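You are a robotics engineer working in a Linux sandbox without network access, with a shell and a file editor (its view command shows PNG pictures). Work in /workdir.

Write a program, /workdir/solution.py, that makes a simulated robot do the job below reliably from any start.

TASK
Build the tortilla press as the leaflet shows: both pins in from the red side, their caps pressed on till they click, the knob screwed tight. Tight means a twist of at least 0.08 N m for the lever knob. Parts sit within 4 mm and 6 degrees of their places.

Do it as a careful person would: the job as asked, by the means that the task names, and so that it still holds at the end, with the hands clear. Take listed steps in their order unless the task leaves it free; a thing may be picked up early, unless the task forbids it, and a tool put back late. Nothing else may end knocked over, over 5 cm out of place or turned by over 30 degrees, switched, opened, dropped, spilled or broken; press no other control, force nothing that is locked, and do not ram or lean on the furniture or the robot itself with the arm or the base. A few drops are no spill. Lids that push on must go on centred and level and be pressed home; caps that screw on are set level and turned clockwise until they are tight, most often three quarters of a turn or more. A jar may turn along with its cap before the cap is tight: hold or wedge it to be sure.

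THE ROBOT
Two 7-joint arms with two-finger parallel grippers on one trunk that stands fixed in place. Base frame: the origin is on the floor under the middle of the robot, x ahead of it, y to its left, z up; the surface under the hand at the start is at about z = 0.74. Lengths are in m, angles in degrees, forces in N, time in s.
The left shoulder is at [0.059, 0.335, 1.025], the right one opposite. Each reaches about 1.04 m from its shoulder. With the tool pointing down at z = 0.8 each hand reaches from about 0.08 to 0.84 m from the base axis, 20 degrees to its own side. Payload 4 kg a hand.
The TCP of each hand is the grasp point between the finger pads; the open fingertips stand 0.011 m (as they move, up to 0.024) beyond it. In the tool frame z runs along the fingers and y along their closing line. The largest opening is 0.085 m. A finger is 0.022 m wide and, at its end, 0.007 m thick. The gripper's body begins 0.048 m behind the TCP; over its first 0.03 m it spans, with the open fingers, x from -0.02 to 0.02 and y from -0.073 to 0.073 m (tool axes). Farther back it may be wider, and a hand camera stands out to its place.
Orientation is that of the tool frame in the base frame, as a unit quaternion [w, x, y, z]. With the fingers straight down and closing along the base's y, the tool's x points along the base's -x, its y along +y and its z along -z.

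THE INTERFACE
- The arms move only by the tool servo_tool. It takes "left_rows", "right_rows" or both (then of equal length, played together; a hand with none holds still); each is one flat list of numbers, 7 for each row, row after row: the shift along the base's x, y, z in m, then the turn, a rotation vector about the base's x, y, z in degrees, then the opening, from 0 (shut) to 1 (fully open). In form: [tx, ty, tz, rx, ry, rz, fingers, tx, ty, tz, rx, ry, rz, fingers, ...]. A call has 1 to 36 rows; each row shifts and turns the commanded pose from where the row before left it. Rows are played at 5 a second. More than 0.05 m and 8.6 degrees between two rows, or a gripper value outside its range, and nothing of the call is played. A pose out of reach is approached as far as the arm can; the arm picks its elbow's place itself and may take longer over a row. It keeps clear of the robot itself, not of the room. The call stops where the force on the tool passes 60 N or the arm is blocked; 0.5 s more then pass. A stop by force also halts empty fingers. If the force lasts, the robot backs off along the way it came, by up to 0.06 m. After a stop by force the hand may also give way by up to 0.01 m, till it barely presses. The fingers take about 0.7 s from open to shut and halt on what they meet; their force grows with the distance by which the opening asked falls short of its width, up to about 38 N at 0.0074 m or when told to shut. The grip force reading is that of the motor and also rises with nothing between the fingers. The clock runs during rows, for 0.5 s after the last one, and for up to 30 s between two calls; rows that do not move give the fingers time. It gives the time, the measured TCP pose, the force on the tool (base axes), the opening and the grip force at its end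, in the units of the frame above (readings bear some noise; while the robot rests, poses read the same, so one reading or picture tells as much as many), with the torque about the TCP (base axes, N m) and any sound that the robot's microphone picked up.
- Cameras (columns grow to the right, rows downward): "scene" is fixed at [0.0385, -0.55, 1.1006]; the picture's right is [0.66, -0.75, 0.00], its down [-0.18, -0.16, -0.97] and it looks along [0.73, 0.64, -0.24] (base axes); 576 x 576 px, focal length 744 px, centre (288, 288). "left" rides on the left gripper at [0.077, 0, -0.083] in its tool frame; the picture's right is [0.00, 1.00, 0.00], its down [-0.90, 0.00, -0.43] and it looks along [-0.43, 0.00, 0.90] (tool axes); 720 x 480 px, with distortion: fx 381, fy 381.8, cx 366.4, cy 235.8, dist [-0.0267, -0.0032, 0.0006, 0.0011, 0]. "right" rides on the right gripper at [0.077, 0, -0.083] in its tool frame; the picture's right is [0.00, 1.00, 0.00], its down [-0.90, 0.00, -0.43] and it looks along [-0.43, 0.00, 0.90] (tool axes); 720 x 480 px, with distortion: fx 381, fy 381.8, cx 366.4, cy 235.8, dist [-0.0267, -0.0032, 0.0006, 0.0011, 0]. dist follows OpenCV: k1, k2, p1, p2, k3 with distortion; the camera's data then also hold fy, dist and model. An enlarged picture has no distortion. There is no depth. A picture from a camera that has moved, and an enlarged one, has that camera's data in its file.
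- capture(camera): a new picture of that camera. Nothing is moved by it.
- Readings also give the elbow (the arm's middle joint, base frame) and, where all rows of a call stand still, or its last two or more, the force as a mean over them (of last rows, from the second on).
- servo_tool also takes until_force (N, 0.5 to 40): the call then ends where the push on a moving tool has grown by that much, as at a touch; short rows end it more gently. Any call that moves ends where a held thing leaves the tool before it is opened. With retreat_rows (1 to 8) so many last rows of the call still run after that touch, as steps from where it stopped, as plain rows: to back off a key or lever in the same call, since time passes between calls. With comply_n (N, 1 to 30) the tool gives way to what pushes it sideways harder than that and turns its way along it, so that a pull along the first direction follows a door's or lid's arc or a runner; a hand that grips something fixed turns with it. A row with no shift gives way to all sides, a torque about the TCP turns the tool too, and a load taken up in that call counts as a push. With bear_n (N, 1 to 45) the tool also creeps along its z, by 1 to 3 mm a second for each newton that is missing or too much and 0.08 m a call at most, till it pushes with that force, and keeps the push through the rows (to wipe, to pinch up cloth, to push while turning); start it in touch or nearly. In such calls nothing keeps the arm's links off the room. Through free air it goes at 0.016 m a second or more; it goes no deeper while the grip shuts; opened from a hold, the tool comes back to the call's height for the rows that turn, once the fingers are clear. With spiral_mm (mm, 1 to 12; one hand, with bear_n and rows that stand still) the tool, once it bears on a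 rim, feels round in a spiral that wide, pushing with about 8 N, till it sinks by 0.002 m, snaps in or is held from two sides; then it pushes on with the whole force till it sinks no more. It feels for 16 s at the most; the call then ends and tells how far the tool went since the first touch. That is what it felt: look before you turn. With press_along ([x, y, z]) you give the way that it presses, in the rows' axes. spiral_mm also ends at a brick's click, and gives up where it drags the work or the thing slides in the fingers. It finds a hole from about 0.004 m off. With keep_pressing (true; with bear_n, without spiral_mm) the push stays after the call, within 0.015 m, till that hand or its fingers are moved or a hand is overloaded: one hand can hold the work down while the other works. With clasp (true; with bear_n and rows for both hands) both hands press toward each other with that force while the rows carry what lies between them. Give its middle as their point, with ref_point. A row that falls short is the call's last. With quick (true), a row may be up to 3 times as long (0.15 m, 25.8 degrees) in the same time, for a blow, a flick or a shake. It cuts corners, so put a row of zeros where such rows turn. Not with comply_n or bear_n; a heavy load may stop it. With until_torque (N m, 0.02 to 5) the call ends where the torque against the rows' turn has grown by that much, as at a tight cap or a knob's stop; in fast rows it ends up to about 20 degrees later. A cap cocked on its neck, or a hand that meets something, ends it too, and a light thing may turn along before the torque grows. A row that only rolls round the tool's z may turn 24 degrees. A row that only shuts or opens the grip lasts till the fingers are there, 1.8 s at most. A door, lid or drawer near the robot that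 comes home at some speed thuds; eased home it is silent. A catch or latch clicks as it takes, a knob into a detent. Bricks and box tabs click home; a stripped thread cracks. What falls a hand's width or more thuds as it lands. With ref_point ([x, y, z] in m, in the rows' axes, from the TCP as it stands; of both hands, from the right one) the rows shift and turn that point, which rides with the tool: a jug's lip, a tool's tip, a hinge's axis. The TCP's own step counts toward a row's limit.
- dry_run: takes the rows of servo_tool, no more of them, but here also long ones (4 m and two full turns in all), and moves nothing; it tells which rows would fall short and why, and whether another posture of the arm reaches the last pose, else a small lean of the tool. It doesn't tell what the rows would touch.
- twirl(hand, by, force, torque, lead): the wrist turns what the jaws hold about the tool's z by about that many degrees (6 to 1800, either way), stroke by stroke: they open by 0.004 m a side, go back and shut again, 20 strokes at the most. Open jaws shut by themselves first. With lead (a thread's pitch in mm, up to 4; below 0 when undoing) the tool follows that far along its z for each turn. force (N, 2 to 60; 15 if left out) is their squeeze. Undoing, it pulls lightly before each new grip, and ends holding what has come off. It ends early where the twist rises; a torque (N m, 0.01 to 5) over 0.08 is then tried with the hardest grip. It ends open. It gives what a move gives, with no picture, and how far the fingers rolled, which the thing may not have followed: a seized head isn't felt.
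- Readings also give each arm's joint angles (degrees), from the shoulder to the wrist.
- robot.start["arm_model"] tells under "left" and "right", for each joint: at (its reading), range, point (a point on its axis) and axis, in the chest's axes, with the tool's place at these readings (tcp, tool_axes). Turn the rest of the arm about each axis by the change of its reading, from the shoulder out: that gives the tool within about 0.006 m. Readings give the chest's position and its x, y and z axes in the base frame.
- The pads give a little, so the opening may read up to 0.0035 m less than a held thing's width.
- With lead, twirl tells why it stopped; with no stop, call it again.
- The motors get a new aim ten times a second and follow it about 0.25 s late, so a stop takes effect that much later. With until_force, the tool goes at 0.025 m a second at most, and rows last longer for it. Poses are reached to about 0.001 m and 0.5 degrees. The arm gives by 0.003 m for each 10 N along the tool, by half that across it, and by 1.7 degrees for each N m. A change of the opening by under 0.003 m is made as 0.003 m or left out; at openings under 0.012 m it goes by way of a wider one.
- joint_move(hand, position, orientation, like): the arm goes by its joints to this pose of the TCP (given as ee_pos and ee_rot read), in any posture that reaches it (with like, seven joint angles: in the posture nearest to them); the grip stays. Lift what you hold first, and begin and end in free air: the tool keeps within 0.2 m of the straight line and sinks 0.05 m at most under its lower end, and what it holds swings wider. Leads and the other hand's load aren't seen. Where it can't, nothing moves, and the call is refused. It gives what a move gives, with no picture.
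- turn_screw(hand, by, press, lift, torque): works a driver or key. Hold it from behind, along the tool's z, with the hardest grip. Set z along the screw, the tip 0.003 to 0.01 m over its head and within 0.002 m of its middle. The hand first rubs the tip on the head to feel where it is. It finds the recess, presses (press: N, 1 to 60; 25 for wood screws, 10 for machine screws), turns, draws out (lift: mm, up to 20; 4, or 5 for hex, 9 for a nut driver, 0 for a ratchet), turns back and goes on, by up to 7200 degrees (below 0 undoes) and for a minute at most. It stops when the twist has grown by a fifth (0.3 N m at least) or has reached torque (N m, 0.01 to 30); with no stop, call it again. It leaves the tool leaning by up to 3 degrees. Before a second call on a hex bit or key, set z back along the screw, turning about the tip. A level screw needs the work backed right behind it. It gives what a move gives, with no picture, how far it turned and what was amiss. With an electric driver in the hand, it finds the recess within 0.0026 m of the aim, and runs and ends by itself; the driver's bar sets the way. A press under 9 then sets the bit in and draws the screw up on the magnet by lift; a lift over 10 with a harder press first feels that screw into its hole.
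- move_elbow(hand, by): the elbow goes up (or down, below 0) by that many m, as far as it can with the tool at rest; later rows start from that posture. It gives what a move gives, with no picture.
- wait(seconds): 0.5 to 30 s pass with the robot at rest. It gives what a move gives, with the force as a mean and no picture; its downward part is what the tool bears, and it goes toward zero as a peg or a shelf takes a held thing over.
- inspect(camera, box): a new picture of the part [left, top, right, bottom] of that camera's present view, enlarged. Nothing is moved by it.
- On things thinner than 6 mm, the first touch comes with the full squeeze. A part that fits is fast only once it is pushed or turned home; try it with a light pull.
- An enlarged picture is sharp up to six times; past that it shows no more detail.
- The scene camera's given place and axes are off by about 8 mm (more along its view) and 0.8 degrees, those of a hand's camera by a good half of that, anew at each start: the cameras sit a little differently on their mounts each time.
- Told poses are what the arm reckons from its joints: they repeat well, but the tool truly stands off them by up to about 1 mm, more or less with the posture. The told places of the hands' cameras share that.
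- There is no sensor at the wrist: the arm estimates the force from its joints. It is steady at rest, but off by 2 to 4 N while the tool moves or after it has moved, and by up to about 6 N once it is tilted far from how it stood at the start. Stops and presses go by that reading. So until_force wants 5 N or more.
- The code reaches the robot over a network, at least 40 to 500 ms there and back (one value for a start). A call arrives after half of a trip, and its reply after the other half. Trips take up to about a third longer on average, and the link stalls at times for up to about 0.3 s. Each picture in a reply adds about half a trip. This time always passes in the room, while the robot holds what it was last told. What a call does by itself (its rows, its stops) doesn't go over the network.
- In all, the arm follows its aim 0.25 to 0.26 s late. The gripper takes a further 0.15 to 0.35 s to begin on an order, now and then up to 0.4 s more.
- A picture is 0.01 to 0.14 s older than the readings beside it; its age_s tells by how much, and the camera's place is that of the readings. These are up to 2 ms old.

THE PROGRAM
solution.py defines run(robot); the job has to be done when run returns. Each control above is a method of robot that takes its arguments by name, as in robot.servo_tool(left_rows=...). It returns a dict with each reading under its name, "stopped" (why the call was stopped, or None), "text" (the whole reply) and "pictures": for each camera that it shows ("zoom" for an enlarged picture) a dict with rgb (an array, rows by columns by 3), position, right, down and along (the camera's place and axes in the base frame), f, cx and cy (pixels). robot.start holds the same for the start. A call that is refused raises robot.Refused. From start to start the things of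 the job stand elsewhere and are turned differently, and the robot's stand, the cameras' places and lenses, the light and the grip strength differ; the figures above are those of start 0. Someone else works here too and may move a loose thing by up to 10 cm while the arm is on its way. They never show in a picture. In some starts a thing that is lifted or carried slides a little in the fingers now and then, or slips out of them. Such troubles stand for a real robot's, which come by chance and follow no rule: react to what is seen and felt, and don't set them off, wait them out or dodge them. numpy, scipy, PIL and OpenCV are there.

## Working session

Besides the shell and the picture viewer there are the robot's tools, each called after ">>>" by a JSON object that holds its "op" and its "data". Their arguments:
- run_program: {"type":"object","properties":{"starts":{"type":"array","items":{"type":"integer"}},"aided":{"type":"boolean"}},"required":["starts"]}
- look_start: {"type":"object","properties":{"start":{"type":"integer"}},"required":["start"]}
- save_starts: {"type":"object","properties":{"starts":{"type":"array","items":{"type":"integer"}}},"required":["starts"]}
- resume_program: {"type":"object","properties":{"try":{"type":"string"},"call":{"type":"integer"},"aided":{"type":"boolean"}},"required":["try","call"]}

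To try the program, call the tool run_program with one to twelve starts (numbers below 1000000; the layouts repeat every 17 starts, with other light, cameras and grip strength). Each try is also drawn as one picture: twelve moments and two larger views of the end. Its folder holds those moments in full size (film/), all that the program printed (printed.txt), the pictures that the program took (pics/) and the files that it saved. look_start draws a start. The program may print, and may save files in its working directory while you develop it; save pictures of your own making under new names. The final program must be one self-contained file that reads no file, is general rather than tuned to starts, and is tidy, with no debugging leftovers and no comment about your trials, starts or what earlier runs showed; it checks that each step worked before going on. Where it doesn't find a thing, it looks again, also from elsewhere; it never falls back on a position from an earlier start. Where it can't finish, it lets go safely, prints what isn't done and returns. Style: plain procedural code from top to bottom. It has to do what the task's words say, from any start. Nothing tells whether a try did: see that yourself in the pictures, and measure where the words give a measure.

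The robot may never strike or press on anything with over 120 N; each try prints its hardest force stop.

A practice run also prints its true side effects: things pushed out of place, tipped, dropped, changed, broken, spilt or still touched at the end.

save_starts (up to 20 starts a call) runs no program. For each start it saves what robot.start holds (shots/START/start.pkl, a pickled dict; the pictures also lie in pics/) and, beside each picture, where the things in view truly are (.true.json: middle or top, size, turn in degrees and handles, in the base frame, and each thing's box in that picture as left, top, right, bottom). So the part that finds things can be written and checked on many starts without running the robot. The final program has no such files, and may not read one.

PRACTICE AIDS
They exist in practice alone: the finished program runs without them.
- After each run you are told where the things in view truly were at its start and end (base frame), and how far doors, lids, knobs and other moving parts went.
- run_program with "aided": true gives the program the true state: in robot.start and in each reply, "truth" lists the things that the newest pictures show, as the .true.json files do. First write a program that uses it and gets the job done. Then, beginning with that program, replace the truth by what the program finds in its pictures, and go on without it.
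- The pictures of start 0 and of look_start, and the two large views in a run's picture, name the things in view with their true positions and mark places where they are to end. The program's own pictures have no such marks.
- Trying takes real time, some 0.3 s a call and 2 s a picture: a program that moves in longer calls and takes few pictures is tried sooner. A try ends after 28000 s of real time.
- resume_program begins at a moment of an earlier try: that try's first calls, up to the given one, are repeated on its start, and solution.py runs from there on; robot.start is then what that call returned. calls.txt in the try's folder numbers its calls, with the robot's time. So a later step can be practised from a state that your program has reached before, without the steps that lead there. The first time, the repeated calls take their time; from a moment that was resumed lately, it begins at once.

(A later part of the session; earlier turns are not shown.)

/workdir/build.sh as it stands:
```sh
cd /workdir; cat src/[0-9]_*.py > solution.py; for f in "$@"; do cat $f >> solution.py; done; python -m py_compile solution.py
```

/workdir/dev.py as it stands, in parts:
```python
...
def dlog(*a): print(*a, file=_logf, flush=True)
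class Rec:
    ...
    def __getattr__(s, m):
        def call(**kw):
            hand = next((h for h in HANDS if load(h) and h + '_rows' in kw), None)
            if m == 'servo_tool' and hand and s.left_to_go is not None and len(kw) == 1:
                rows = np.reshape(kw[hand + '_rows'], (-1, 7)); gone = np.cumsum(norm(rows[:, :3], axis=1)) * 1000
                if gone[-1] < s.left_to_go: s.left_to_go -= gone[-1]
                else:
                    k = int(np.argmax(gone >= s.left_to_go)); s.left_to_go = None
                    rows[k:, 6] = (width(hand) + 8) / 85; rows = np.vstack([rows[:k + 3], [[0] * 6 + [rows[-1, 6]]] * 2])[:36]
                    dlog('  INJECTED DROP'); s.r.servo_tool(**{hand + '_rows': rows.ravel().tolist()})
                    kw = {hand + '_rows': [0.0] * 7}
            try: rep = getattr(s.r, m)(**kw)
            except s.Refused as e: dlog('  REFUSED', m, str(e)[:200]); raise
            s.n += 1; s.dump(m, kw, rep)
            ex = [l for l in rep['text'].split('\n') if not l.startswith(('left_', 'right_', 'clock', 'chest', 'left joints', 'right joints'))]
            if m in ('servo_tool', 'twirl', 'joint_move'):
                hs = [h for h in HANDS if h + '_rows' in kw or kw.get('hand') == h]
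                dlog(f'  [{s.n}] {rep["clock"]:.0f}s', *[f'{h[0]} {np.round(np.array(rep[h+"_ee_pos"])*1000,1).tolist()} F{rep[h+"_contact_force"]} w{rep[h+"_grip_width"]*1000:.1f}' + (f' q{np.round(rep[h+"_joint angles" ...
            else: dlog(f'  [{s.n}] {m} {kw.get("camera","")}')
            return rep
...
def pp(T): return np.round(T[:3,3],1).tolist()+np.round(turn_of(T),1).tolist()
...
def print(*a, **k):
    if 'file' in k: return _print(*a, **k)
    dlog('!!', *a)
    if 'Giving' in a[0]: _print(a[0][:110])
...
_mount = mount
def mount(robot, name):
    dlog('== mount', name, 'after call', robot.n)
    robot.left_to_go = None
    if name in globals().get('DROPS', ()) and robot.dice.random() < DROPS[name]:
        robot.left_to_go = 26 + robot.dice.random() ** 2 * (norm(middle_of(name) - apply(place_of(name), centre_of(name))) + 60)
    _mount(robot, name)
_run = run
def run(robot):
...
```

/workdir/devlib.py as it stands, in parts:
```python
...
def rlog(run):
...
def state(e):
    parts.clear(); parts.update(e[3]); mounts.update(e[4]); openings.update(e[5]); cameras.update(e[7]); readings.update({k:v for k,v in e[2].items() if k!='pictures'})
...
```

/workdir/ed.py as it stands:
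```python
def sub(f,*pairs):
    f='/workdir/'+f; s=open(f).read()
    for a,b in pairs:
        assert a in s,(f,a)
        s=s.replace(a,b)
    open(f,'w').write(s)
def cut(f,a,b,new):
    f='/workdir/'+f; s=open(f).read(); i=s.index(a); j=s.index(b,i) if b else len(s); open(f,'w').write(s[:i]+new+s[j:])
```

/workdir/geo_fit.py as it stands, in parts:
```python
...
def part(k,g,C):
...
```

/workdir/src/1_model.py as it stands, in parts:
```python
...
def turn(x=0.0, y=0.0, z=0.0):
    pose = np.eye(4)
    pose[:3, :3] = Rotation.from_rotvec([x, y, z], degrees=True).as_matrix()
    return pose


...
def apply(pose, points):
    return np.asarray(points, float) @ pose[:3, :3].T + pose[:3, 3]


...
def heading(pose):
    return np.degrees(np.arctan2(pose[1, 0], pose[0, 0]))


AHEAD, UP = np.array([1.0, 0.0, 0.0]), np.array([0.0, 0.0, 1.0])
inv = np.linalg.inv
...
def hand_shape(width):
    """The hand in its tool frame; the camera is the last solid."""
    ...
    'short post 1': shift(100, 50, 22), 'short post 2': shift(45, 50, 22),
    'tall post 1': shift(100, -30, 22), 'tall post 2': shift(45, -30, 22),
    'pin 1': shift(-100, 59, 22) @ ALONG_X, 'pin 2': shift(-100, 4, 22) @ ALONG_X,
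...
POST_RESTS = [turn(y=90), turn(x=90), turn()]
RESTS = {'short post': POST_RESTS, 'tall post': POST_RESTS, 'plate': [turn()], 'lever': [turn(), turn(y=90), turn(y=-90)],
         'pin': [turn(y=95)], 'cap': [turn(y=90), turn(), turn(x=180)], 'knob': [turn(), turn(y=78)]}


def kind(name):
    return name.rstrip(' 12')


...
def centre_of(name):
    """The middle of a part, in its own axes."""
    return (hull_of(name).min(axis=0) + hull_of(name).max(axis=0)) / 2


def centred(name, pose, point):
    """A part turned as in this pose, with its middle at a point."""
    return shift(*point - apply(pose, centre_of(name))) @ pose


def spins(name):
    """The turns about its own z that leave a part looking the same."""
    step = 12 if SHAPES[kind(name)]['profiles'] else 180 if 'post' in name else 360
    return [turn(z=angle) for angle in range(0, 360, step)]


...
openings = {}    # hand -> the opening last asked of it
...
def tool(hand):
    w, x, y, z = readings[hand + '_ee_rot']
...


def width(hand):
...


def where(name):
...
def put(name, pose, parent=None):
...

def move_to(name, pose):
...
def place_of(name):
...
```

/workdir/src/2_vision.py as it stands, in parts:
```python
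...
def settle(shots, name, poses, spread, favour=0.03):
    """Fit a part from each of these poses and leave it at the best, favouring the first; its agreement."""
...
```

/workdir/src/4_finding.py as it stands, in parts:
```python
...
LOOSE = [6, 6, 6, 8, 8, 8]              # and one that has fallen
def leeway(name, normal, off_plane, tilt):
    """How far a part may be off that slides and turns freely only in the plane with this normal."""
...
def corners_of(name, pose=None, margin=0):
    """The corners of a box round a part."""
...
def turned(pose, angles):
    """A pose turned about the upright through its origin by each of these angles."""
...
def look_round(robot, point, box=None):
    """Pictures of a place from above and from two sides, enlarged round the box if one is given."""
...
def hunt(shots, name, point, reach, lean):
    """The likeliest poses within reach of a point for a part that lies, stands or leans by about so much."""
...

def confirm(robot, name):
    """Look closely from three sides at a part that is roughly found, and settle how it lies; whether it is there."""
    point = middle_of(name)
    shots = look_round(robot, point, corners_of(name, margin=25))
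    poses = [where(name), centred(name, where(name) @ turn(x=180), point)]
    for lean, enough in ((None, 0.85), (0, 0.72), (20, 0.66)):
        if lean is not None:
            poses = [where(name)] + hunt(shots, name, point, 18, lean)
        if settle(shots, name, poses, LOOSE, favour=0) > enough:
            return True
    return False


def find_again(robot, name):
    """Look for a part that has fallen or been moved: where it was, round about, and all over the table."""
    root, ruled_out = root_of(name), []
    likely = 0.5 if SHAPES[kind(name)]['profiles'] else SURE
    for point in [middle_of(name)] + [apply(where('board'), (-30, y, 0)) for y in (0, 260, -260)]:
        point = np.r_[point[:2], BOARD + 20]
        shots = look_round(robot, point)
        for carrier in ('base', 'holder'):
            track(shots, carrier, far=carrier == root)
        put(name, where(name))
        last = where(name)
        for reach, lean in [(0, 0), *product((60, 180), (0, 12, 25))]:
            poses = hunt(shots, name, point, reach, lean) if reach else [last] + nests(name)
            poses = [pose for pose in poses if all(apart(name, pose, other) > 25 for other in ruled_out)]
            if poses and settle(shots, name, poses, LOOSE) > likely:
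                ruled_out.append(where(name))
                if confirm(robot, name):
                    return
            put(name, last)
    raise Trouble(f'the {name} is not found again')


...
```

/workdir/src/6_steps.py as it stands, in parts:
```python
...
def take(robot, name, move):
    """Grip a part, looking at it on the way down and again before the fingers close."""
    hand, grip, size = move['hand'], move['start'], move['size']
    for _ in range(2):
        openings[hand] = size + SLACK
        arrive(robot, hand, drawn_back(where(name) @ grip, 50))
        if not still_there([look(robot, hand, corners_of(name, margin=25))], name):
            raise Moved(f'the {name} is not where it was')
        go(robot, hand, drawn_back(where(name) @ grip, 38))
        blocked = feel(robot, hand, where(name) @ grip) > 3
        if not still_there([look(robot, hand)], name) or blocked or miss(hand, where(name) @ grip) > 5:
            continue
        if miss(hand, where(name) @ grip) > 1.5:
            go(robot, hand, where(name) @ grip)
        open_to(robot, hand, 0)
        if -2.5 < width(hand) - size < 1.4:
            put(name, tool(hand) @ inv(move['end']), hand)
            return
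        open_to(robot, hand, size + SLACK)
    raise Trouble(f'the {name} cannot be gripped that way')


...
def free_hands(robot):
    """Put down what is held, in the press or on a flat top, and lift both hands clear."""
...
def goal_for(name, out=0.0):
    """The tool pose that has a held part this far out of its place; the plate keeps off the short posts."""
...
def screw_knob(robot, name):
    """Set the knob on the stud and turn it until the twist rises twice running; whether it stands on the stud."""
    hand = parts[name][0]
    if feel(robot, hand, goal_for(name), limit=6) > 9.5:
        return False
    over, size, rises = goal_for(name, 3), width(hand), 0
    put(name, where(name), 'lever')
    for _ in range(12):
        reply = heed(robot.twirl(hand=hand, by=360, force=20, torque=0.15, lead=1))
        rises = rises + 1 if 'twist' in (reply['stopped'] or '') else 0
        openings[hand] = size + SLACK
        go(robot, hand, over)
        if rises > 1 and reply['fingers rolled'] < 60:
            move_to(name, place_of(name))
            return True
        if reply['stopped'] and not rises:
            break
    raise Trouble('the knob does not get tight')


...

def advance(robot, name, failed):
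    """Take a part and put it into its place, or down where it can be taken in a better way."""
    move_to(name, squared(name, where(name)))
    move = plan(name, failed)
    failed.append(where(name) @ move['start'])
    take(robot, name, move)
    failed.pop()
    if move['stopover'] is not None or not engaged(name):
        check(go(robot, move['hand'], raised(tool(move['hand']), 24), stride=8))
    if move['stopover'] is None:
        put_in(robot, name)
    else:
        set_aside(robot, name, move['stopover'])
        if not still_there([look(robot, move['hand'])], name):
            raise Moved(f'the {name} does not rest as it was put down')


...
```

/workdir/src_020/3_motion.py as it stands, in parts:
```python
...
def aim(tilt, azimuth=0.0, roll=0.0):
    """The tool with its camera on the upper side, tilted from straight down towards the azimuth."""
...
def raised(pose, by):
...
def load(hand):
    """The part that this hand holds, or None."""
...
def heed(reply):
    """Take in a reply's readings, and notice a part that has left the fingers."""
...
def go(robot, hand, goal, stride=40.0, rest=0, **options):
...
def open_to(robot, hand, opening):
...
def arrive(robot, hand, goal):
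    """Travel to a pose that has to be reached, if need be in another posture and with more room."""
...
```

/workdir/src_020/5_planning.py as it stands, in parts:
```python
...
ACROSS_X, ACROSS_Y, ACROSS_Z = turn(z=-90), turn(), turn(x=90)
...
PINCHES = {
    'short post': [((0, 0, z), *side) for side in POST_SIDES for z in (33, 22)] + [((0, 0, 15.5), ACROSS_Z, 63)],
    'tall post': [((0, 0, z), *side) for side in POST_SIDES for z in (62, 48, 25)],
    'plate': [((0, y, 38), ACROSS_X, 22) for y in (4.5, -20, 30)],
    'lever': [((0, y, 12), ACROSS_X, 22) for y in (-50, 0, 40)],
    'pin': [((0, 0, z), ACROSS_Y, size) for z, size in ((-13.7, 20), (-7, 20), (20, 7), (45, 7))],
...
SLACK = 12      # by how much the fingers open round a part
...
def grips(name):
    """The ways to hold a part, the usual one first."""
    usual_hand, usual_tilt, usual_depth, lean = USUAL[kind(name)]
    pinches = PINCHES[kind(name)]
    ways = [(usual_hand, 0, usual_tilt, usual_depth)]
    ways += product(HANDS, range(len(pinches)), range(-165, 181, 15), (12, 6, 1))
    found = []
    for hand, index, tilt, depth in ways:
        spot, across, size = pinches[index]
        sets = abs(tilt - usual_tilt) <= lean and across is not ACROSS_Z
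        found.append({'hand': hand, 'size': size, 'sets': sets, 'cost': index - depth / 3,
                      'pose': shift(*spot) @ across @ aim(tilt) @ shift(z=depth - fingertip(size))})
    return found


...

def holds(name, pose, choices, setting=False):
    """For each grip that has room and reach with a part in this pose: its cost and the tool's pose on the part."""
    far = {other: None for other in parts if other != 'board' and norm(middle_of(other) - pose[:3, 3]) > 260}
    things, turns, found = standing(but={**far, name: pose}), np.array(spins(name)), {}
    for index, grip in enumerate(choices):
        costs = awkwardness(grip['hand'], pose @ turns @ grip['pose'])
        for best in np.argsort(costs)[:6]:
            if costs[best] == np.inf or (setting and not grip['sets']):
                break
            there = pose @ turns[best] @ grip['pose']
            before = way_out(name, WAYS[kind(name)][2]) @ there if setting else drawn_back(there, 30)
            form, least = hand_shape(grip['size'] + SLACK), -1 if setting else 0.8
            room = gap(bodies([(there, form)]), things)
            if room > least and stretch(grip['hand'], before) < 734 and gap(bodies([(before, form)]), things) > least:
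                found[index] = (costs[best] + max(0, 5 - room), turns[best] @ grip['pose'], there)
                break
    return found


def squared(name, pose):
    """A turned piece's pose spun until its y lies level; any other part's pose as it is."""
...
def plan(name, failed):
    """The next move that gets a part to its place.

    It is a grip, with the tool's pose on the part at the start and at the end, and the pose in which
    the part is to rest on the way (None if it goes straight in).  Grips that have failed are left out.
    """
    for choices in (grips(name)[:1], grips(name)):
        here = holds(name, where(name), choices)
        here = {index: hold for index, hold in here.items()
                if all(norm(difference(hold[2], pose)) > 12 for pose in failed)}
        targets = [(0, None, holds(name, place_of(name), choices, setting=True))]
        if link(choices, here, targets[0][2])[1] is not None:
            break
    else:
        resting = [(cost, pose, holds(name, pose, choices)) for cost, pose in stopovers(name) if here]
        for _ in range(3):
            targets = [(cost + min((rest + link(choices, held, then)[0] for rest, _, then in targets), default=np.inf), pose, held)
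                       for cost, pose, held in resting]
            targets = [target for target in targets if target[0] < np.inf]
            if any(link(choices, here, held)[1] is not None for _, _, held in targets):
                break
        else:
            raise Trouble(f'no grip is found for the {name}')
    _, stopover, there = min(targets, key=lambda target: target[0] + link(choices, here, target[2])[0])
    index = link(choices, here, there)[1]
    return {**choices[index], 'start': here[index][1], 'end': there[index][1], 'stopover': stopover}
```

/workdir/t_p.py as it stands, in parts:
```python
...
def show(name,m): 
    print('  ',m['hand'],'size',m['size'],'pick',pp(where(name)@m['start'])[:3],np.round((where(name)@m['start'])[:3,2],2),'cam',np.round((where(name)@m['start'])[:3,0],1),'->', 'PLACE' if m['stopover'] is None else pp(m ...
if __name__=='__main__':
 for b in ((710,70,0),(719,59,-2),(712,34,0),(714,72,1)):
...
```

View /workdir/runs/021_start6/film.png

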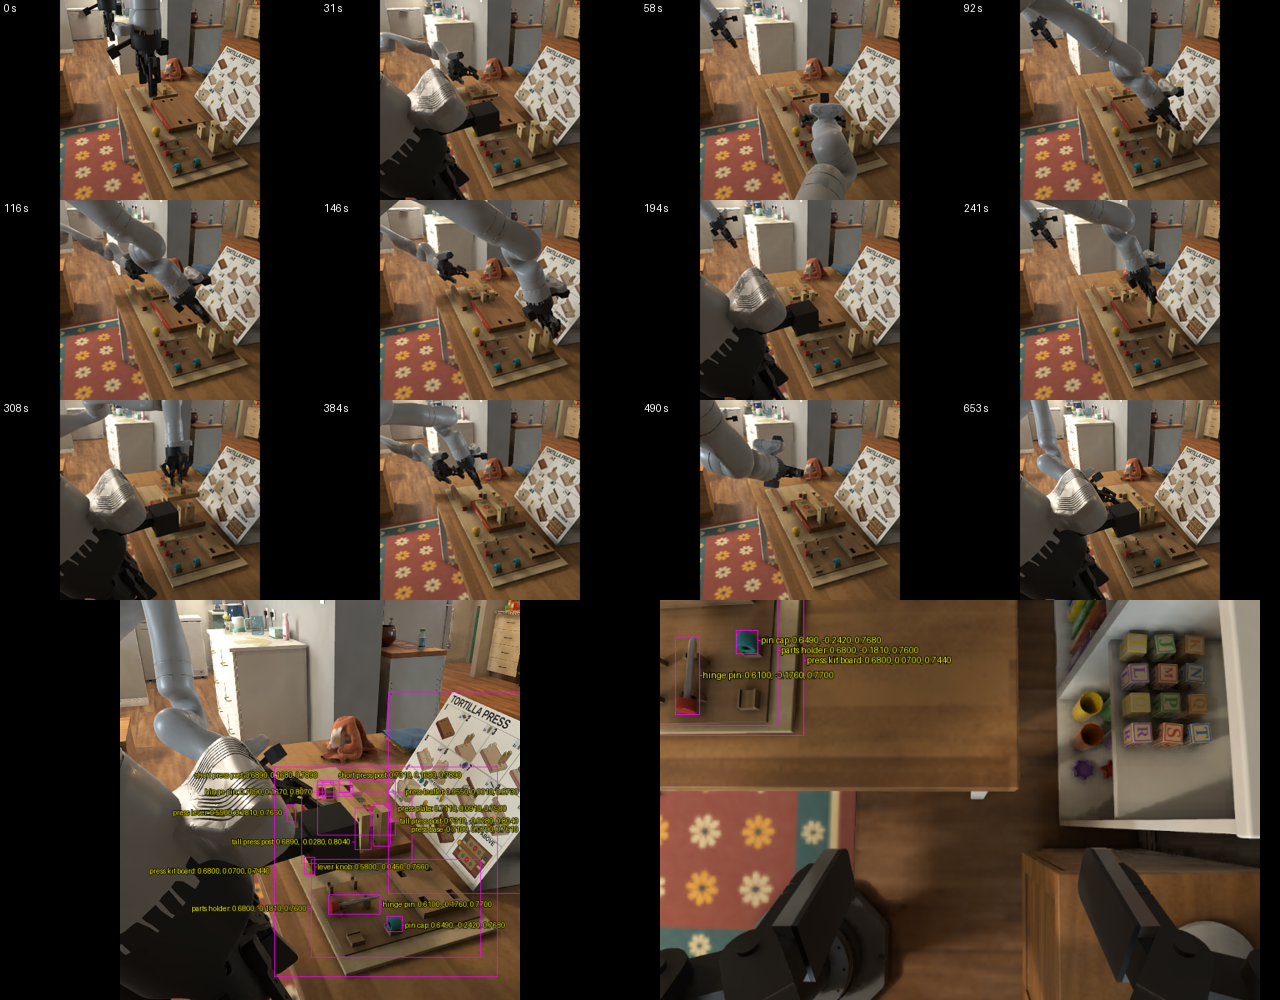

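```bash
cd /workdir && cat v.py; grep -n "capture" runs/021_start6/dev.txt | tail -13 | tr '\n' ' '; python v.py 021_start6 262 266 270
```

```text
"""v.py run n1 n2 ... : pictures at these calls with the model as it stood after being processed"""
from devlib import *
L=rlog(sys.argv[1]); by={e[6]:i for i,e in enumerate(L)}; ims=[]
for n in sys.argv[2:]:
    i=by[int(n)]; j=i+1
    while j<len(L)-1 and L[j][0] in('capture','inspect'): j+=1
    state(L[min(j,len(L)-1)]); s=shot_of(L[i]); ims.append(draw(s))
mont(ims,'pics/m0.png',cols=2,w=720,gain=False,labels=sys.argv[2:])
420:  [250] capture right 436:  [262] capture left 440:  [266] capture left 444:  [270] capture left 486:  [290] capture left 490:  [294] capture left 497:  [301] capture right 518:  [306] capture left 522:  [310] capture left 529:  [317] capture right 551:  [321] capture right 555:  [325] capture right 562:  [332] capture left 
```

View /workdir/pics/m0.png

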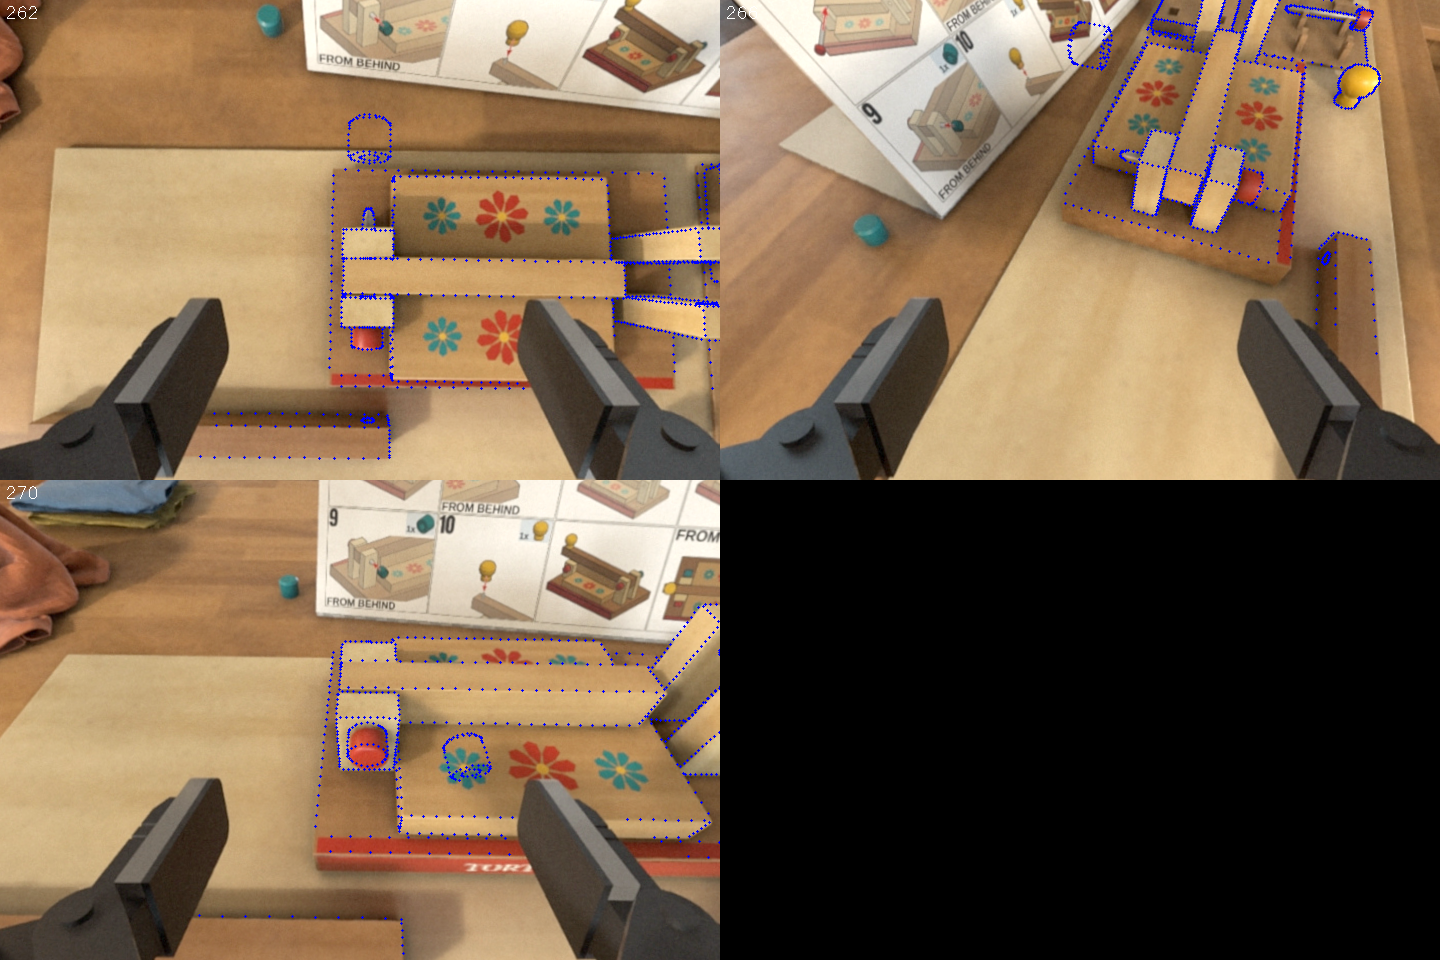

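```bash
cd /workdir && for d in runs/017_* runs/019_* runs/020_*; do grep -B2 "held thing left" $d/dev.txt | grep "^  \[" | sed -E 's/ F\[[^]]*\]//; s/ q\[[^]]*\]//' | cut -c1-110 | sed "s|^|${d#runs/} |"; done; sed -n 684,742p runs/021_start2/dev.txt | grep -v "capture\|inspect" | cut -c1-190
```

```text
017_start3   [131] 206s l [721.7, 308.6, 823.0] w22.1
017_start3   [132] 210s r [420.0, -499.5, 1000.1] w47.5
017_start3   [133] 212s l [722.0, 308.6, 903.0] w0.0 stopped in row 4 (left hand): the held thing left the tool; the comm
019_start1   [108] 223s r [775.4, -211.1, 842.7] w32.0
019_start1   [109] 225s r [776.1, -211.2, 866.6] w32.0
019_start1   [110] 228s r [704.5, -67.4, 953.6] w0.0 heard: thud stopped in row 10 (right hand): the held thing left the 
019_start7   [237] 387s l [591.0, 284.9, 779.7] w22.0
019_start7   [238] 389s l [591.0, 284.8, 804.5] w0.0 stopped in row 4 (left hand): the held thing left the tool; the comm
020_start1   [243] 479s r [419.3, -500.3, 999.5] w31.6
020_start1   [244] 480s r [421.0, -499.9, 1000.8] w31.6
020_start1   [245] 482s l [590.1, 236.3, 900.7] w0.0 stopped in row 7 (left hand): the held thing left the tool; the comm
020_start16   [243] 363s r [420.2, -500.2, 999.8] w31.9
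020_start16   [244] 364s r [420.3, -500.1, 999.9] w31.9
020_start16   [245] 365s l [603.5, 233.4, 871.6] w0.0 stopped in row 4 (left hand): the held thing left the tool; the comm
020_start16   [287] 452s l [604.4, 232.6, 776.6] w22.0
020_start16   [288] 453s l [604.0, 232.2, 801.0] w22.0
020_start16   [289] 454s l [603.5, 232.4, 897.0] w0.0 stopped in row 5 (left hand): the held thing left the tool; the comm
020_start3   [144] 211s l [723.4, 308.4, 821.0] w22.1
020_start3   [145] 216s r [420.8, -498.6, 1000.6] w43.6
020_start3   [146] 217s l [723.5, 308.3, 877.2] w0.0 stopped in row 3 (left hand): the held thing left the tool; the comm
020_start9   [107] 188s r [720.4, -209.9, 842.8] w31.9
020_start9   [108] 190s r [720.3, -210.3, 867.5] w31.9
020_start9   [109] 191s r [719.8, -208.8, 882.7] w0.0 stopped in row 3 (right hand): the held thing left the tool; the co
    plan knob left 31 pick [578.7, -44.9, 777.7] z [-0.09  0.13 -0.99] to PLACE z [-0.02 -0.   -1.  ]
  [426] 800s l [465.2, 93.0, 979.3] F[3.1, 1.9, -0.3] w42.8
  [427] 809s l [579.6, -44.7, 979.6] F[1.7, -1.3, -0.2] w42.8 q[38, 66, 23, 6, -19, 116, 25]
  [428] 811s l [578.5, -44.7, 827.2] F[1.3, 1.0, 3.3] w42.8
    settle knob 0.92 at [576.2, -41.8, 747.0, 7.5, 5.1, 0.3]
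  [430] 812s l [578.7, -45.9, 816.0] F[0.4, 0.7, 1.2] w42.8
  [431] 815s l [579.2, -45.4, 777.5] F[0.1, -1.0, 0.6] w42.8
    feel left 0.5
    settle knob 0.92 at [576.3, -41.9, 747.0, 7.5, 5.1, 0.3]
  [433] 817s l [579.3, -45.4, 777.1] F[0.5, -1.2, 0.3] w31.3
  [434] 819s l [578.8, -45.3, 800.7] F[2.2, -0.6, -0.5] w31.3
  [435] 824s l [712.0, 200.2, 908.0] F[1.5, 2.0, -0.4] w31.3 q[16, 58, 18, 38, -16, 86, 31]
  [436] 825s r [421.4, -498.7, 1000.3] F[0.8, -1.0, 1.6] w84.9
  [437] 830s r [616.3, 86.3, 1000.1] F[1.3, 0.1, 2.8] w84.9 q[0, 45, -41, 112, 14, -37, 20]
  [438] 831s r [616.1, 86.1, 926.1] F[1.7, -1.9, 3.4] w84.9
    settle base 0.81 at [709.8, 69.4, 774.0, -0.0, 0.0, -0.0]
    settle base 0.84 at [709.6, 69.2, 774.0, -0.0, 0.0, -0.2]
    settle base 0.88 at [709.1, 69.0, 774.0, -0.0, 0.0, -0.4]
    settle knob 0.87 inhand [4.3, -3.1, 2.7, -5.8, -8.3, 0.0]
    joint knob inhand [4.3, -3.1, 2.8, -5.3, -7.8, 0.0] base [710.4, 68.4, 773.4, 0.0, 0.0, -0.4]
  [442] 836s l [712.3, 200.0, 896.1] F[2.1, -1.6, -0.4] w30.7
    settle base 0.9 at [708.6, 68.9, 773.9, -0.0, 0.0, -0.7]
    settle knob 0.94 inhand [4.4, -3.0, 2.8, -7.0, -10.2, 0.0]
    joint knob inhand [4.3, -3.0, 2.7, -6.9, -10.2, 0.1] base [710.7, 68.3, 773.6, 0.0, -0.0, -0.5]
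  [445] 838s l [712.4, 199.8, 897.5] F[1.4, 0.2, 0.1] w30.7 left hand out of reach, approached as far as the arm can: row 1 (row 1: joint 4 at its end (1 is at the shoulder); short by 0.006 
    settle base 0.91 at [708.7, 69.0, 773.9, -0.0, 0.0, -0.7]
    settle knob 0.9 inhand [4.0, -2.7, 1.9, -6.6, -9.9, 0.1]
    joint knob inhand [4.1, -2.8, 1.9, -6.6, -10.1, 0.1] base [710.8, 68.2, 773.4, 0.0, -0.0, -0.4]
  [448] 841s l [712.4, 199.8, 897.4] F[1.4, 0.3, 0.1] w30.7 left hand out of reach, approached as far as the arm can: row 1 (row 1: joint 4 at its end (1 is at the shoulder); short by 0.006 
    settle base 0.9 at [708.8, 69.1, 773.9, -0.0, 0.0, -0.7]
    settle knob 0.9 inhand [4.4, -3.1, 2.1, -7.6, -10.8, 0.1]
    joint knob inhand [4.2, -2.9, 1.9, -7.2, -10.2, 0.1] base [710.8, 68.2, 773.3, 0.0, -0.0, -0.4]
  [451] 843s l [711.8, 200.2, 896.8] F[1.1, 0.8, 1.6] w30.7 left hand out of reach, approached as far as the arm can: row 1 (row 1: joint 4 at its end (1 is at the shoulder); short by 0.008 
  [452] 845s l [709.6, 199.8, 887.0] F[0.5, 3.2, 4.0] w30.7 left hand out of reach, approached as far as the arm can: row 5 (row 5: joint 4 at its end (1 is at the shoulder); short by 0.005 
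  [453] 846s l [709.6, 199.8, 886.9] F[0.3, 3.0, 5.6] w30.7 left hand out of reach, approached as far as the arm can: row 1 (row 1: joint 4 at its end (1 is at the shoulder); short by 0.004 
    feel left 13.7
  [454] 847s l [709.6, 199.8, 886.9] F[0.6, 3.3, 6.0] w30.7 left hand out of reach, approached as far as the arm can: row 1 (row 1: joint 4 at its end (1 is at the shoulder); short by 0.006 
  [455] 851s l [706.5, 200.0, 904.5] F[1.8, -1.5, -0.6] w30.7 left hand out of reach, approached as far as the arm can: row 3 (row 3: joint 4, 6 at its end (1 is at the shoulder); short by 0
  [456] 852s r [616.3, 85.6, 1000.3] F[1.5, -0.4, 3.3] w84.9
  [457] 857s r [419.5, -500.2, 1000.3] F[1.2, -1.6, 1.6] w84.9 q[-51, 1, -11, 123, -32, 36, 63]
  [458] 858s r [420.3, -499.7, 999.5] F[0.7, -1.1, 1.6] w84.9
  [459] 862s l [704.4, 200.3, 921.1] F[2.5, 0.7, -0.4] w30.7 left hand out of reach, approached as far as the arm can: row 1 (row 1: joint 4, 6 at its end (1 is at the shoulder); short by 0.
  REFUSED joint_move it found no way there; nothing moved
  [460] 863s l [704.5, 200.6, 921.2] F[2.6, 0.9, -0.1] w30.7 left hand out of reach, approached as far as the arm can: row 1 (row 1: joint 4, 6 at its end (1 is at the shoulder); short by 0.
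  [461] 864s l [704.5, 200.6, 921.1] F[2.7, 1.0, -0.1] w30.7 left hand out of reach, approached as far as the arm can: row 1 (row 1: joint 4, 6 at its end (1 is at the shoulder); short by 0.
!! Starting afresh, as the left hand cannot reach its place.
  [462] 868s l [686.3, 309.0, 808.2] F[1.5, 1.9, 0.7] w30.7 q[22, 72, 58, 44, -44, 91, 53]
```

```bash
cd /workdir && cat > e1.py <<'E'
from ed import *
sub('src/1_model.py',
("""RESTS = {'short post': POST_RESTS, 'tall post': POST_RESTS, 'plate': [turn()], 'lever': [turn(), turn(y=90), turn(y=-90)],
         'pin': [turn(y=95)], 'cap': [turn(y=90), turn(), turn(x=180)], 'knob': [turn(), turn(y=78)]}""",
"""RESTS = {
    'short post': POST_RESTS, 'tall post': POST_RESTS, 'plate': [turn()],
    'lever': [turn(), turn(y=90), turn(y=-90), turn(x=90)],
    'pin': [turn(y=95)], 'cap': [turn(y=90), turn(), turn(x=180)], 'knob': [turn(), turn(y=78)],
}"""),
)
sub('src/5_planning.py',
("for z in (33, 22)]","for z in (33, 22, 9)]"),
("for z in (62, 48, 25)]","for z in (62, 48, 28, 9)]"),
("'plate': [((0, y, 38), ACROSS_X, 22) for y in (4.5, -20, 30)],","'plate': [((0, y, 38), ACROSS_X, 22) for y in (4.5, -20, 30)],"),
("'lever': [((0, y, 12), ACROSS_X, 22) for y in (-50, 0, 40)],","'lever': [((0, y, 12), *side) for side in ((ACROSS_X, 22), (ACROSS_Z @ turn(y=90), 24)) for y in (-50, 0, 40)],"),
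("sets = abs(tilt - usual_tilt) <= lean and across is not ACROSS_Z","sets = abs(tilt - usual_tilt) <= lean and abs(across[2, 1]) < 0.5"),
("def holds(name, pose, choices, setting=False):","def holds(name, pose, choices, setting=False, slack=SLACK):"),
('''    """For each grip that has room and reach with a part in this pose: its cost and the tool's pose on the part."""''',
 '''    """For each grip that has room and reach with a part in this pose: its cost, its two tool poses and the slack."""'''),
("hand_shape(grip['size'] + SLACK), -1 if setting else 0.8","hand_shape(grip['size'] + slack), -1 if setting else slack / 15"),
("found[index] = (costs[best] + max(0, 5 - room), turns[best] @ grip['pose'], there)","found[index] = (costs[best] + max(0, 5 - room) + SLACK - slack, turns[best] @ grip['pose'], there, slack)"),
("""        here = holds(name, where(name), choices)
""","""        here = holds(name, where(name), choices, slack=5) | holds(name, where(name), choices)
"""),
("return {**choices[index], 'start': here[index][1], 'end': there[index][1], 'stopover': stopover}",
 "return {**choices[index], 'start': here[index][1], 'slack': here[index][3], 'end': there[index][1], 'stopover': stopover}"),
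)
sub('src/6_steps.py',
("""        openings[hand] = size + SLACK
        arrive(""","""        openings[hand] = size + move['slack']
        arrive("""),
("        open_to(robot, hand, size + SLACK)\n    raise","        open_to(robot, hand, size + move['slack'])\n    raise"),
("""    over, size, rises = goal_for(name, 3), width(hand), 0
    put(name, where(name), 'lever')
    for _ in range(12):
        reply = heed(robot.twirl(hand=hand, by=360, force=20, torque=0.15, lead=1))
        rises = rises + 1 if 'twist' in (reply['stopped'] or '') else 0
        openings[hand] = size + SLACK
        go(robot, hand, over)
""","""    over = raised(place_of(name), 3) @ grips(name)[0]['pose']
    over = turned(over, [heading(tool(hand)) - heading(over)])[0]
    opening, rises = width(hand) + SLACK, 0
    put(name, where(name), 'lever')
    open_to(robot, hand, opening)
    go(robot, hand, over)
    for _ in range(12):
        reply = heed(robot.twirl(hand=hand, by=360, force=20, torque=0.15, lead=1))
        rises = rises + 1 if 'twist' in (reply['stopped'] or '') else 0
        openings[hand] = opening
        go(robot, hand, over)
"""),
)
cut('src/4_finding.py','def confirm(','def find_again','''def righted(name):
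    """The pose of a part, turned by as little as it takes into one of its ways of resting."""
    pose, point = where(name), apply(where(name), centre_of(name))
    ups = [(pose @ spin @ inv(rest))[:3, 2] for rest in RESTS[kind(name)] for spin in spins(name)]
    up = max(ups, key=lambda up: up[2])
    return centred(name, turn(*np.degrees(np.cross(up, UP))) @ pose, point)


def confirm(robot, name):
    """Look closely from three sides at a part that is roughly found, and settle how it lies; whether it is there."""
    point = apply(where(name), centre_of(name))
    shots = look_round(robot, point, corners_of(name, margin=25))
    score = settle(shots, name, [where(name), centred(name, where(name) @ turn(x=180), point)], LOOSE, favour=0)
    for lean, enough in ((0, 0.9), (20, 0.75)):
        if score < enough:
            score = settle(shots, name, [where(name)] + hunt(shots, name, point, 18, lean), LOOSE, favour=0)
    leaning = where(name)
    move_to(name, righted(name))
    if settle(shots, name, [where(name)], leeway(name, UP, 2, 0.3)) < score - 0.04:
        move_to(name, leaning)
    return score > 0.68


''')
E
python e1.py; cat t_p2.py | head -40; python - <<'E'
import sys; sys.path.insert(0,'/workdir')
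from devlib import *
for n,a in (('X',ACROSS_X),('Z',ACROSS_Z@turn(y=90))):
    for t in (0,30,90): 
        T=a@aim(t); print(n,t,'y',T[:3,1].round(2),'z',T[:3,2].round(2))
E
```

```text
from t_p import *
rng=np.random.default_rng(int(sys.argv[2]) if len(sys.argv)>2 else 0)
for name in sys.argv[1].split(','):
  for trial in range(8):
    nominal(710,70,0); put('board',levelled('base')@shift(z=-26))
    for n in ORDER[:ORDER.index(name)]: put(n,place_of(n),carrier_of(n))
    a,b=middle_of(name),apply(place_of(name),centre_of(name)); put(name,where(name)); H=relief(name); things=standing({name:None})
    while True:
        p=a+(b-a)*rng.random()+rng.normal(0,30,3); r=rng.integers(len(RESTS[kind(name)]))
        pose=centred(name,turn(z=rng.random()*360 if name not in('plate','lever') else rng.normal(0,15))@RESTS[kind(name)][r],p)
        pose=shift(*landed(name,pose,np.zeros((1,3)),H)[0])@pose
        c=apply(pose,centre_of(name)); low=apply(pose,hull_of(name))[:,2].min()
        if gap(bodies([(raised(pose,1),SHAPES[kind(name)])]),things)>0 and abs(H[int((c[1]+700)/2),int(c[0]/2)]-low)<2: break
    put(name,pose); print(name,'rest',r,np.round(c),'axis',np.round(pose[:3,2],1))
    for k in range(4):
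        t=time.time(); move_to(name,squared(name,where(name)))
        try: m=plan(name,[])
        except Trouble as e: print('   FAIL',e,round(time.time()-t)); break
        print('  ',round(time.time()-t,1),end=''); show(name,m)
        if m['stopover'] is None: break
        put(name,m['stopover'])
X 0 y [-1. -0.  0.] z [-0. -0. -1.]
X 30 y [-1. -0.  0.] z [-0.   -0.5  -0.87]
X 90 y [-1. -0.  0.] z [ 0. -1. -0.]
Z 0 y [ 0. -0. -1.] z [-1.  0. -0.]
Z 30 y [ 0. -0. -1.] z [-0.87  0.5  -0.  ]
Z 90 y [ 0. -0. -1.] z [ 0.  1. -0.]
```

```bash
cd /workdir && cat > e1.py <<'E'
from ed import *
sub('src/5_planning.py',
("((ACROSS_X, 22), (ACROSS_Z @ turn(y=90), 24))","((ACROSS_X, 22), (ACROSS_Z, 24))"),
("and abs(across[2, 1]) < 0.5","and across is not ACROSS_Z"),
)
E
python e1.py; cat t_p.py | head -12; cat > t_p3.py <<'E'
from t_p import *
def chain(name):
    for k in range(4):
        t=time.time(); move_to(name,squared(name,where(name)))
        try: m=plan(name,[])
        except Trouble as e: print('   FAIL',e,round(time.time()-t)); break
        print('  ',round(time.time()-t,1),m['slack'],end=''); show(name,m)
        if m['stopover'] is None: break
        put(name,m['stopover'])
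if __name__=='__main__':
  for run,name in (('021_start0','lever'),('021_start5','tall post 2')):
    L=rlog(run); state(L[-1]); print(run,pp(where(name))); chain(name)
E
python t_p3.py
```

```text
from devlib import *
def show(name,m): 
    print('  ',m['hand'],'size',m['size'],'pick',pp(where(name)@m['start'])[:3],np.round((where(name)@m['start'])[:3,2],2),'cam',np.round((where(name)@m['start'])[:3,0],1),'->', 'PLACE' if m['stopover'] is None else pp(m['stopover']), np.round(((place_of(name) if m['stopover'] is None else m['stopover'])@m['end'])[:3,2],2),np.round(((place_of(name) if m['stopover'] is None else m['stopover'])@m['end'])[:3,0],1))
if __name__=='__main__':
 for b in ((710,70,0),(719,59,-2),(712,34,0),(714,72,1)):
  nominal(*b); put('board',levelled('base')@shift(z=-26)); print(b)
  for name in ORDER:
    t=time.time(); move_to(name,squared(name,where(name))); m=plan(name,[]); print(name,round(time.time()-t,2),end=''); show(name,m)
    put(name,place_of(name),carrier_of(name))
021_start0 [586.9, 183.6, 759.2, 11.0, 90.5, -10.8]
   4.9 12   left size 24 pick [611.2, 230.6, 778.9] [-0.13 -0.48 -0.87] cam [-0.2 -0.8  0.5] -> [589.1, 299.0, 878.4, 90.0, 0.0, 0.0] [ 0.87 -0.   -0.5 ] [-0.5 -0.  -0.9]
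   0.2 12   left size 22 pick [589.1, 276.6, 834.4] [-0.    0.87 -0.5 ] cam [ 0.  -0.5 -0.9] -> PLACE [ 0.01 -0.5  -0.87] [ 0.  -0.9  0.5]
021_start5 [683.8, -134.0, 762.6, -125.4, 19.9, 123.9]
   0.6 5   left size 32 pick [611.7, -117.6, 780.6] [ 0.49 -0.2  -0.85] cam [ 0.9 -0.1  0.5] -> PLACE [ 0.87  0.   -0.5 ] [-0.5 -0.  -0.9]
```

```bash
cd /workdir && cat > e1.py <<'E'
from ed import *
sub('src/6_steps.py',
('''def advance(robot, name, failed):
    """Take a part and put it into its place, or down where it can be taken in a better way."""
    move_to(name, squared(name, where(name)))
    move = plan(name, failed)
    failed.append''','''def advance(robot, name, move, failed):
    """Take a part and put it into its place, or down where it can be taken in a better way."""
    failed.append'''),
('''        try:
            advance(robot, name, failed)
''','''        move_to(name, squared(name, where(name)))
        move = plan(name, failed)
        try:
            advance(robot, name, move, failed)
'''),
)
sub('dev.py',
("                    rows[k:, 6] = (width(hand) + 8) / 85;","""                    if load(hand) == 'lever' and 'ROLL' in globals():
                        sg = s.dice.choice([-1, 1]); s.r.servo_tool(**{hand + '_rows': [0, 0, .005, 0, 7.5 * sg, 0, 0] * 9})
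                        rows = np.array([[0, 0, 0, 0, 0, 0, 1.]] * 4); k = 0; s.r.servo_tool(**{hand + '_rows': rows.ravel().tolist()}); s.r.servo_tool(**{hand + '_rows': [0, 0, .01, 0, -7.5 * sg, 0, 1] * 9})
                    rows[k:, 6] = (width(hand) + 8) / 85;"""),
("    _mount(robot, name)\n","""        if 'ROLL' in globals(): robot.left_to_go = 30 if name == 'lever' else 40 + robot.dice.random() * 180
    try: _mount(robot, name)
    except (Trouble, RuntimeError) as t:
        if 'ROLL' not in globals(): raise
        dlog('!! FAILED', name, t); free_hands(robot)
"""),
)
E
python e1.py; cat > drops.py <<'E'
ORDER = ('short post 1', 'short post 2', 'tall post 1', 'tall post 2', 'plate', 'lever')
DROPS = {n: 1 for n in ORDER}
ROLL = True
E
sh build.sh dev.py drops.py
```

```text
(no output)
```

>>> {"op": "run_program", "data": {"starts": [4,8,10,11]}}

```text
start 4: the program ran to its end; ended at 1401 s after 696 calls; force stops 0; side effects: tp knob on the floor; picture: runs/022_start4/film.png
truly, at the start (base frame, m): press base middle [0.71, 0.07, 0.761], turned -90.0 degrees; short press post middle [0.78, -0.13, 0.785], turned -90.0 degrees; short press post middle [0.725, -0.13, 0.785], turned -90.0 degrees; tall press post middle [0.78, -0.21, 0.8], turned -90.0 degrees; tall press post middle [0.725, -0.21, 0.8], turned -90.0 degrees; press plate middle [0.725, 0.326, 0.772], turned -90.0 degrees; press lever middle [0.59, 0.282, 0.766], turned -90.0 degrees; hinge pin middle [0.61, -0.121, 0.77], turned -90.0 degrees; hinge pin middle [0.61, -0.176, 0.77], turned -90.0 degrees; pin cap middle [0.649, -0.241, 0.768], turned -90.0 degrees; pin cap middle [0.584, -0.241, 0.768], turned -90.0 degrees; lever knob middle [0.58, -0.045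, 0.766], turned -90.0 degrees; parts holder middle [0.68, -0.18, 0.76], turned -90.0 degrees; press kit board middle [0.68, 0.07, 0.744], turned -90.0 degrees
truly, at the end (base frame, m): press base middle [0.71, 0.07, 0.761], turned -90.0 degrees; short press post middle [0.731, 0.168, 0.789], turned 90.0 degrees; short press post middle [0.689, 0.168, 0.789], turned 90.0 degrees; tall press post middle [0.731, -0.028, 0.804], turned -91.0 degrees; tall press post middle [0.689, -0.028, 0.804], turned 90.0 degrees; press plate middle [0.709, 0.091, 0.798], turned -90.0 degrees; press lever middle [0.71, 0.088, 0.84], turned -90.0 degrees; hinge pin middle [0.61, -0.121, 0.77], turned -90.0 degrees; hinge pin middle [0.61, -0.176, 0.77], turned -90.0 degrees; pin cap middle [0.649, -0.241, 0.768], turned -90.0 degrees; pin cap middle [0.584, -0.241, 0.768], turned -90.0 degrees; lever knob middle [0.27, 0.197, 0.018], turned 48.0 degrees

start 8: the program ran to its end; ended at 1116 s after 585 calls; force stops 0; side effects: none; picture: runs/022_start8/film.png
truly, at the start (base frame, m): press base middle [0.711, 0.047, 0.761], turned -90.0 degrees; short press post middle [0.781, -0.153, 0.785], turned -90.0 degrees; short press post middle [0.726, -0.153, 0.785], turned -90.0 degrees; tall press post middle [0.782, -0.233, 0.8], turned -90.0 degrees; tall press post middle [0.727, -0.233, 0.8], turned -90.0 degrees; press plate middle [0.726, 0.304, 0.772], turned -90.0 degrees; press lever middle [0.591, 0.259, 0.766], turned -90.0 degrees; hinge pin middle [0.612, -0.144, 0.77], turned -90.0 degrees; hinge pin middle [0.612, -0.199, 0.77], turned -90.0 degrees; pin cap middle [0.651, -0.264, 0.768], turned -90.0 degrees; pin cap middle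 [0.586, -0.264, 0.768], turned -90.0 degrees; lever knob middle [0.581, -0.068, 0.766], turned -90.0 degrees; parts holder middle [0.682, -0.203, 0.76], turned -90.0 degrees; press kit board middle [0.681, 0.047, 0.744], turned -90.0 degrees
truly, at the end (base frame, m): press base middle [0.711, 0.047, 0.761], turned -90.0 degrees; short press post middle [0.732, 0.145, 0.789], turned 89.0 degrees; short press post middle [0.69, 0.145, 0.789], turned 90.0 degrees; tall press post middle [0.732, -0.05, 0.804], turned -89.0 degrees; tall press post middle [0.69, -0.051, 0.804], turned -90.0 degrees; press plate middle [0.711, 0.068, 0.798], turned -90.0 degrees; press lever middle [0.71, 0.063, 0.84], turned -90.0 degrees; hinge pin middle [0.612, -0.144, 0.77], turned -90.0 degrees; hinge pin middle [0.612, -0.199, 0.77], turned -90.0 degrees; pin cap middle [0.65, -0.264, 0.768], turned -90.0 degrees; pin cap middle [0.585, -0.264, 0.768], turned -90.0 degrees; lever knob middle [0.581, -0.068, 0.766], turned -90.0 degrees

start 10: the program ran to its end; ended at 1184 s after 570 calls; force stops 0; side effects: none; picture: runs/022_start10/film.png
truly, at the start (base frame, m): press base middle [0.713, 0.054, 0.761], turned -91.0 degrees; short press post middle [0.781, -0.147, 0.785], turned -91.0 degrees; short press post middle [0.726, -0.146, 0.785], turned -91.0 degrees; tall press post middle [0.78, -0.227, 0.8], turned -91.0 degrees; tall press post middle [0.725, -0.226, 0.8], turned -91.0 degrees; press plate middle [0.73, 0.31, 0.772], turned -91.0 degrees; press lever middle [0.595, 0.267, 0.766], turned -91.0 degrees; hinge pin middle [0.612, -0.136, 0.77], turned -91.0 degrees; hinge pin middle [0.611, -0.191, 0.77], turned -91.0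 degrees; pin cap middle [0.649, -0.256, 0.768], turned -91.0 degrees; pin cap middle [0.584, -0.256, 0.768], turned -91.0 degrees; lever knob middle [0.582, -0.06, 0.766], turned -91.0 degrees; press kit board middle [0.683, 0.054, 0.744], turned -91.0 degrees; parts holder middle [0.681, -0.196, 0.76], turned -91.0 degrees
truly, at the end (base frame, m): press base middle [0.713, 0.054, 0.761], turned -91.0 degrees; short press post middle [0.735, 0.152, 0.789], turned 88.0 degrees; short press post middle [0.693, 0.152, 0.789], turned 89.0 degrees; tall press post middle [0.733, -0.044, 0.804], turned 89.0 degrees; tall press post middle [0.691, -0.044, 0.804], turned 89.0 degrees; press plate middle [0.713, 0.075, 0.798], turned -91.0 degrees; press lever middle [0.712, 0.071, 0.84], turned -91.0 degrees; hinge pin middle [0.611, -0.136, 0.77], turned -91.0 degrees; hinge pin middle [0.611, -0.191, 0.77], turned -91.0 degrees; pin cap middle [0.648, -0.256, 0.768], turned -91.0 degrees; pin cap middle [0.583, -0.256, 0.768], turned -91.0 degrees; lever knob middle [0.581, -0.06, 0.766], turned -87.0 degrees

start 11: the program ran to its end; ended at 1196 s after 521 calls; force stops 0; side effects: none; picture: runs/022_start11/film.png
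truly, at the start (base frame, m): press base middle [0.71, 0.07, 0.761], turned -90.0 degrees; short press post middle [0.78, -0.13, 0.785], turned -90.0 degrees; short press post middle [0.725, -0.13, 0.785], turned -90.0 degrees; tall press post middle [0.78, -0.21, 0.8], turned -90.0 degrees; tall press post middle [0.725, -0.21, 0.8], turned -90.0 degrees; press plate middle [0.725, 0.326, 0.772], turned -90.0 degrees; press lever middle [0.59, 0.282, 0.766], turned -90.0 degrees; hinge pin middle [0.61, -0.121, 0.77], turned -90.0 degrees; hinge pin middle [0.61, -0.176, 0.77], turned -90.0 degrees; pin cap middle [0.649, -0.241, 0.768], turned -90.0 degrees; pin cap middle [0.584, -0.241, 0.768], turned -90.0 degrees; lever knob middle [0.58, -0.045, 0.766], turned -90.0 degrees; parts holder middle [0.68, -0.18, 0.76], turned -90.0 degrees
truly, at the end (base frame, m): press base middle [0.71, 0.07, 0.761], turned -90.0 degrees; short press post middle [0.811, -0.073, 0.758], turned -32.0 degrees; short press post middle [0.689, 0.168, 0.789], turned 89.0 degrees; tall press post middle [0.731, -0.028, 0.804], turned 90.0 degrees; tall press post middle [0.698, -0.079, 0.757], turned 97.0 degrees; press plate middle [0.71, 0.091, 0.798], turned -90.0 degrees; press lever middle [0.711, 0.086, 0.84], turned -90.0 degrees; hinge pin middle [0.61, -0.121, 0.77], turned -90.0 degrees; hinge pin middle [0.61, -0.176, 0.77], turned -90.0 degrees; pin cap middle [0.649, -0.241, 0.768], turned -90.0 degrees; pin cap middle [0.584, -0.241, 0.768], turned -90.0 degrees; lever knob middle [0.58, -0.045, 0.766], turned -90.0 degrees
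```

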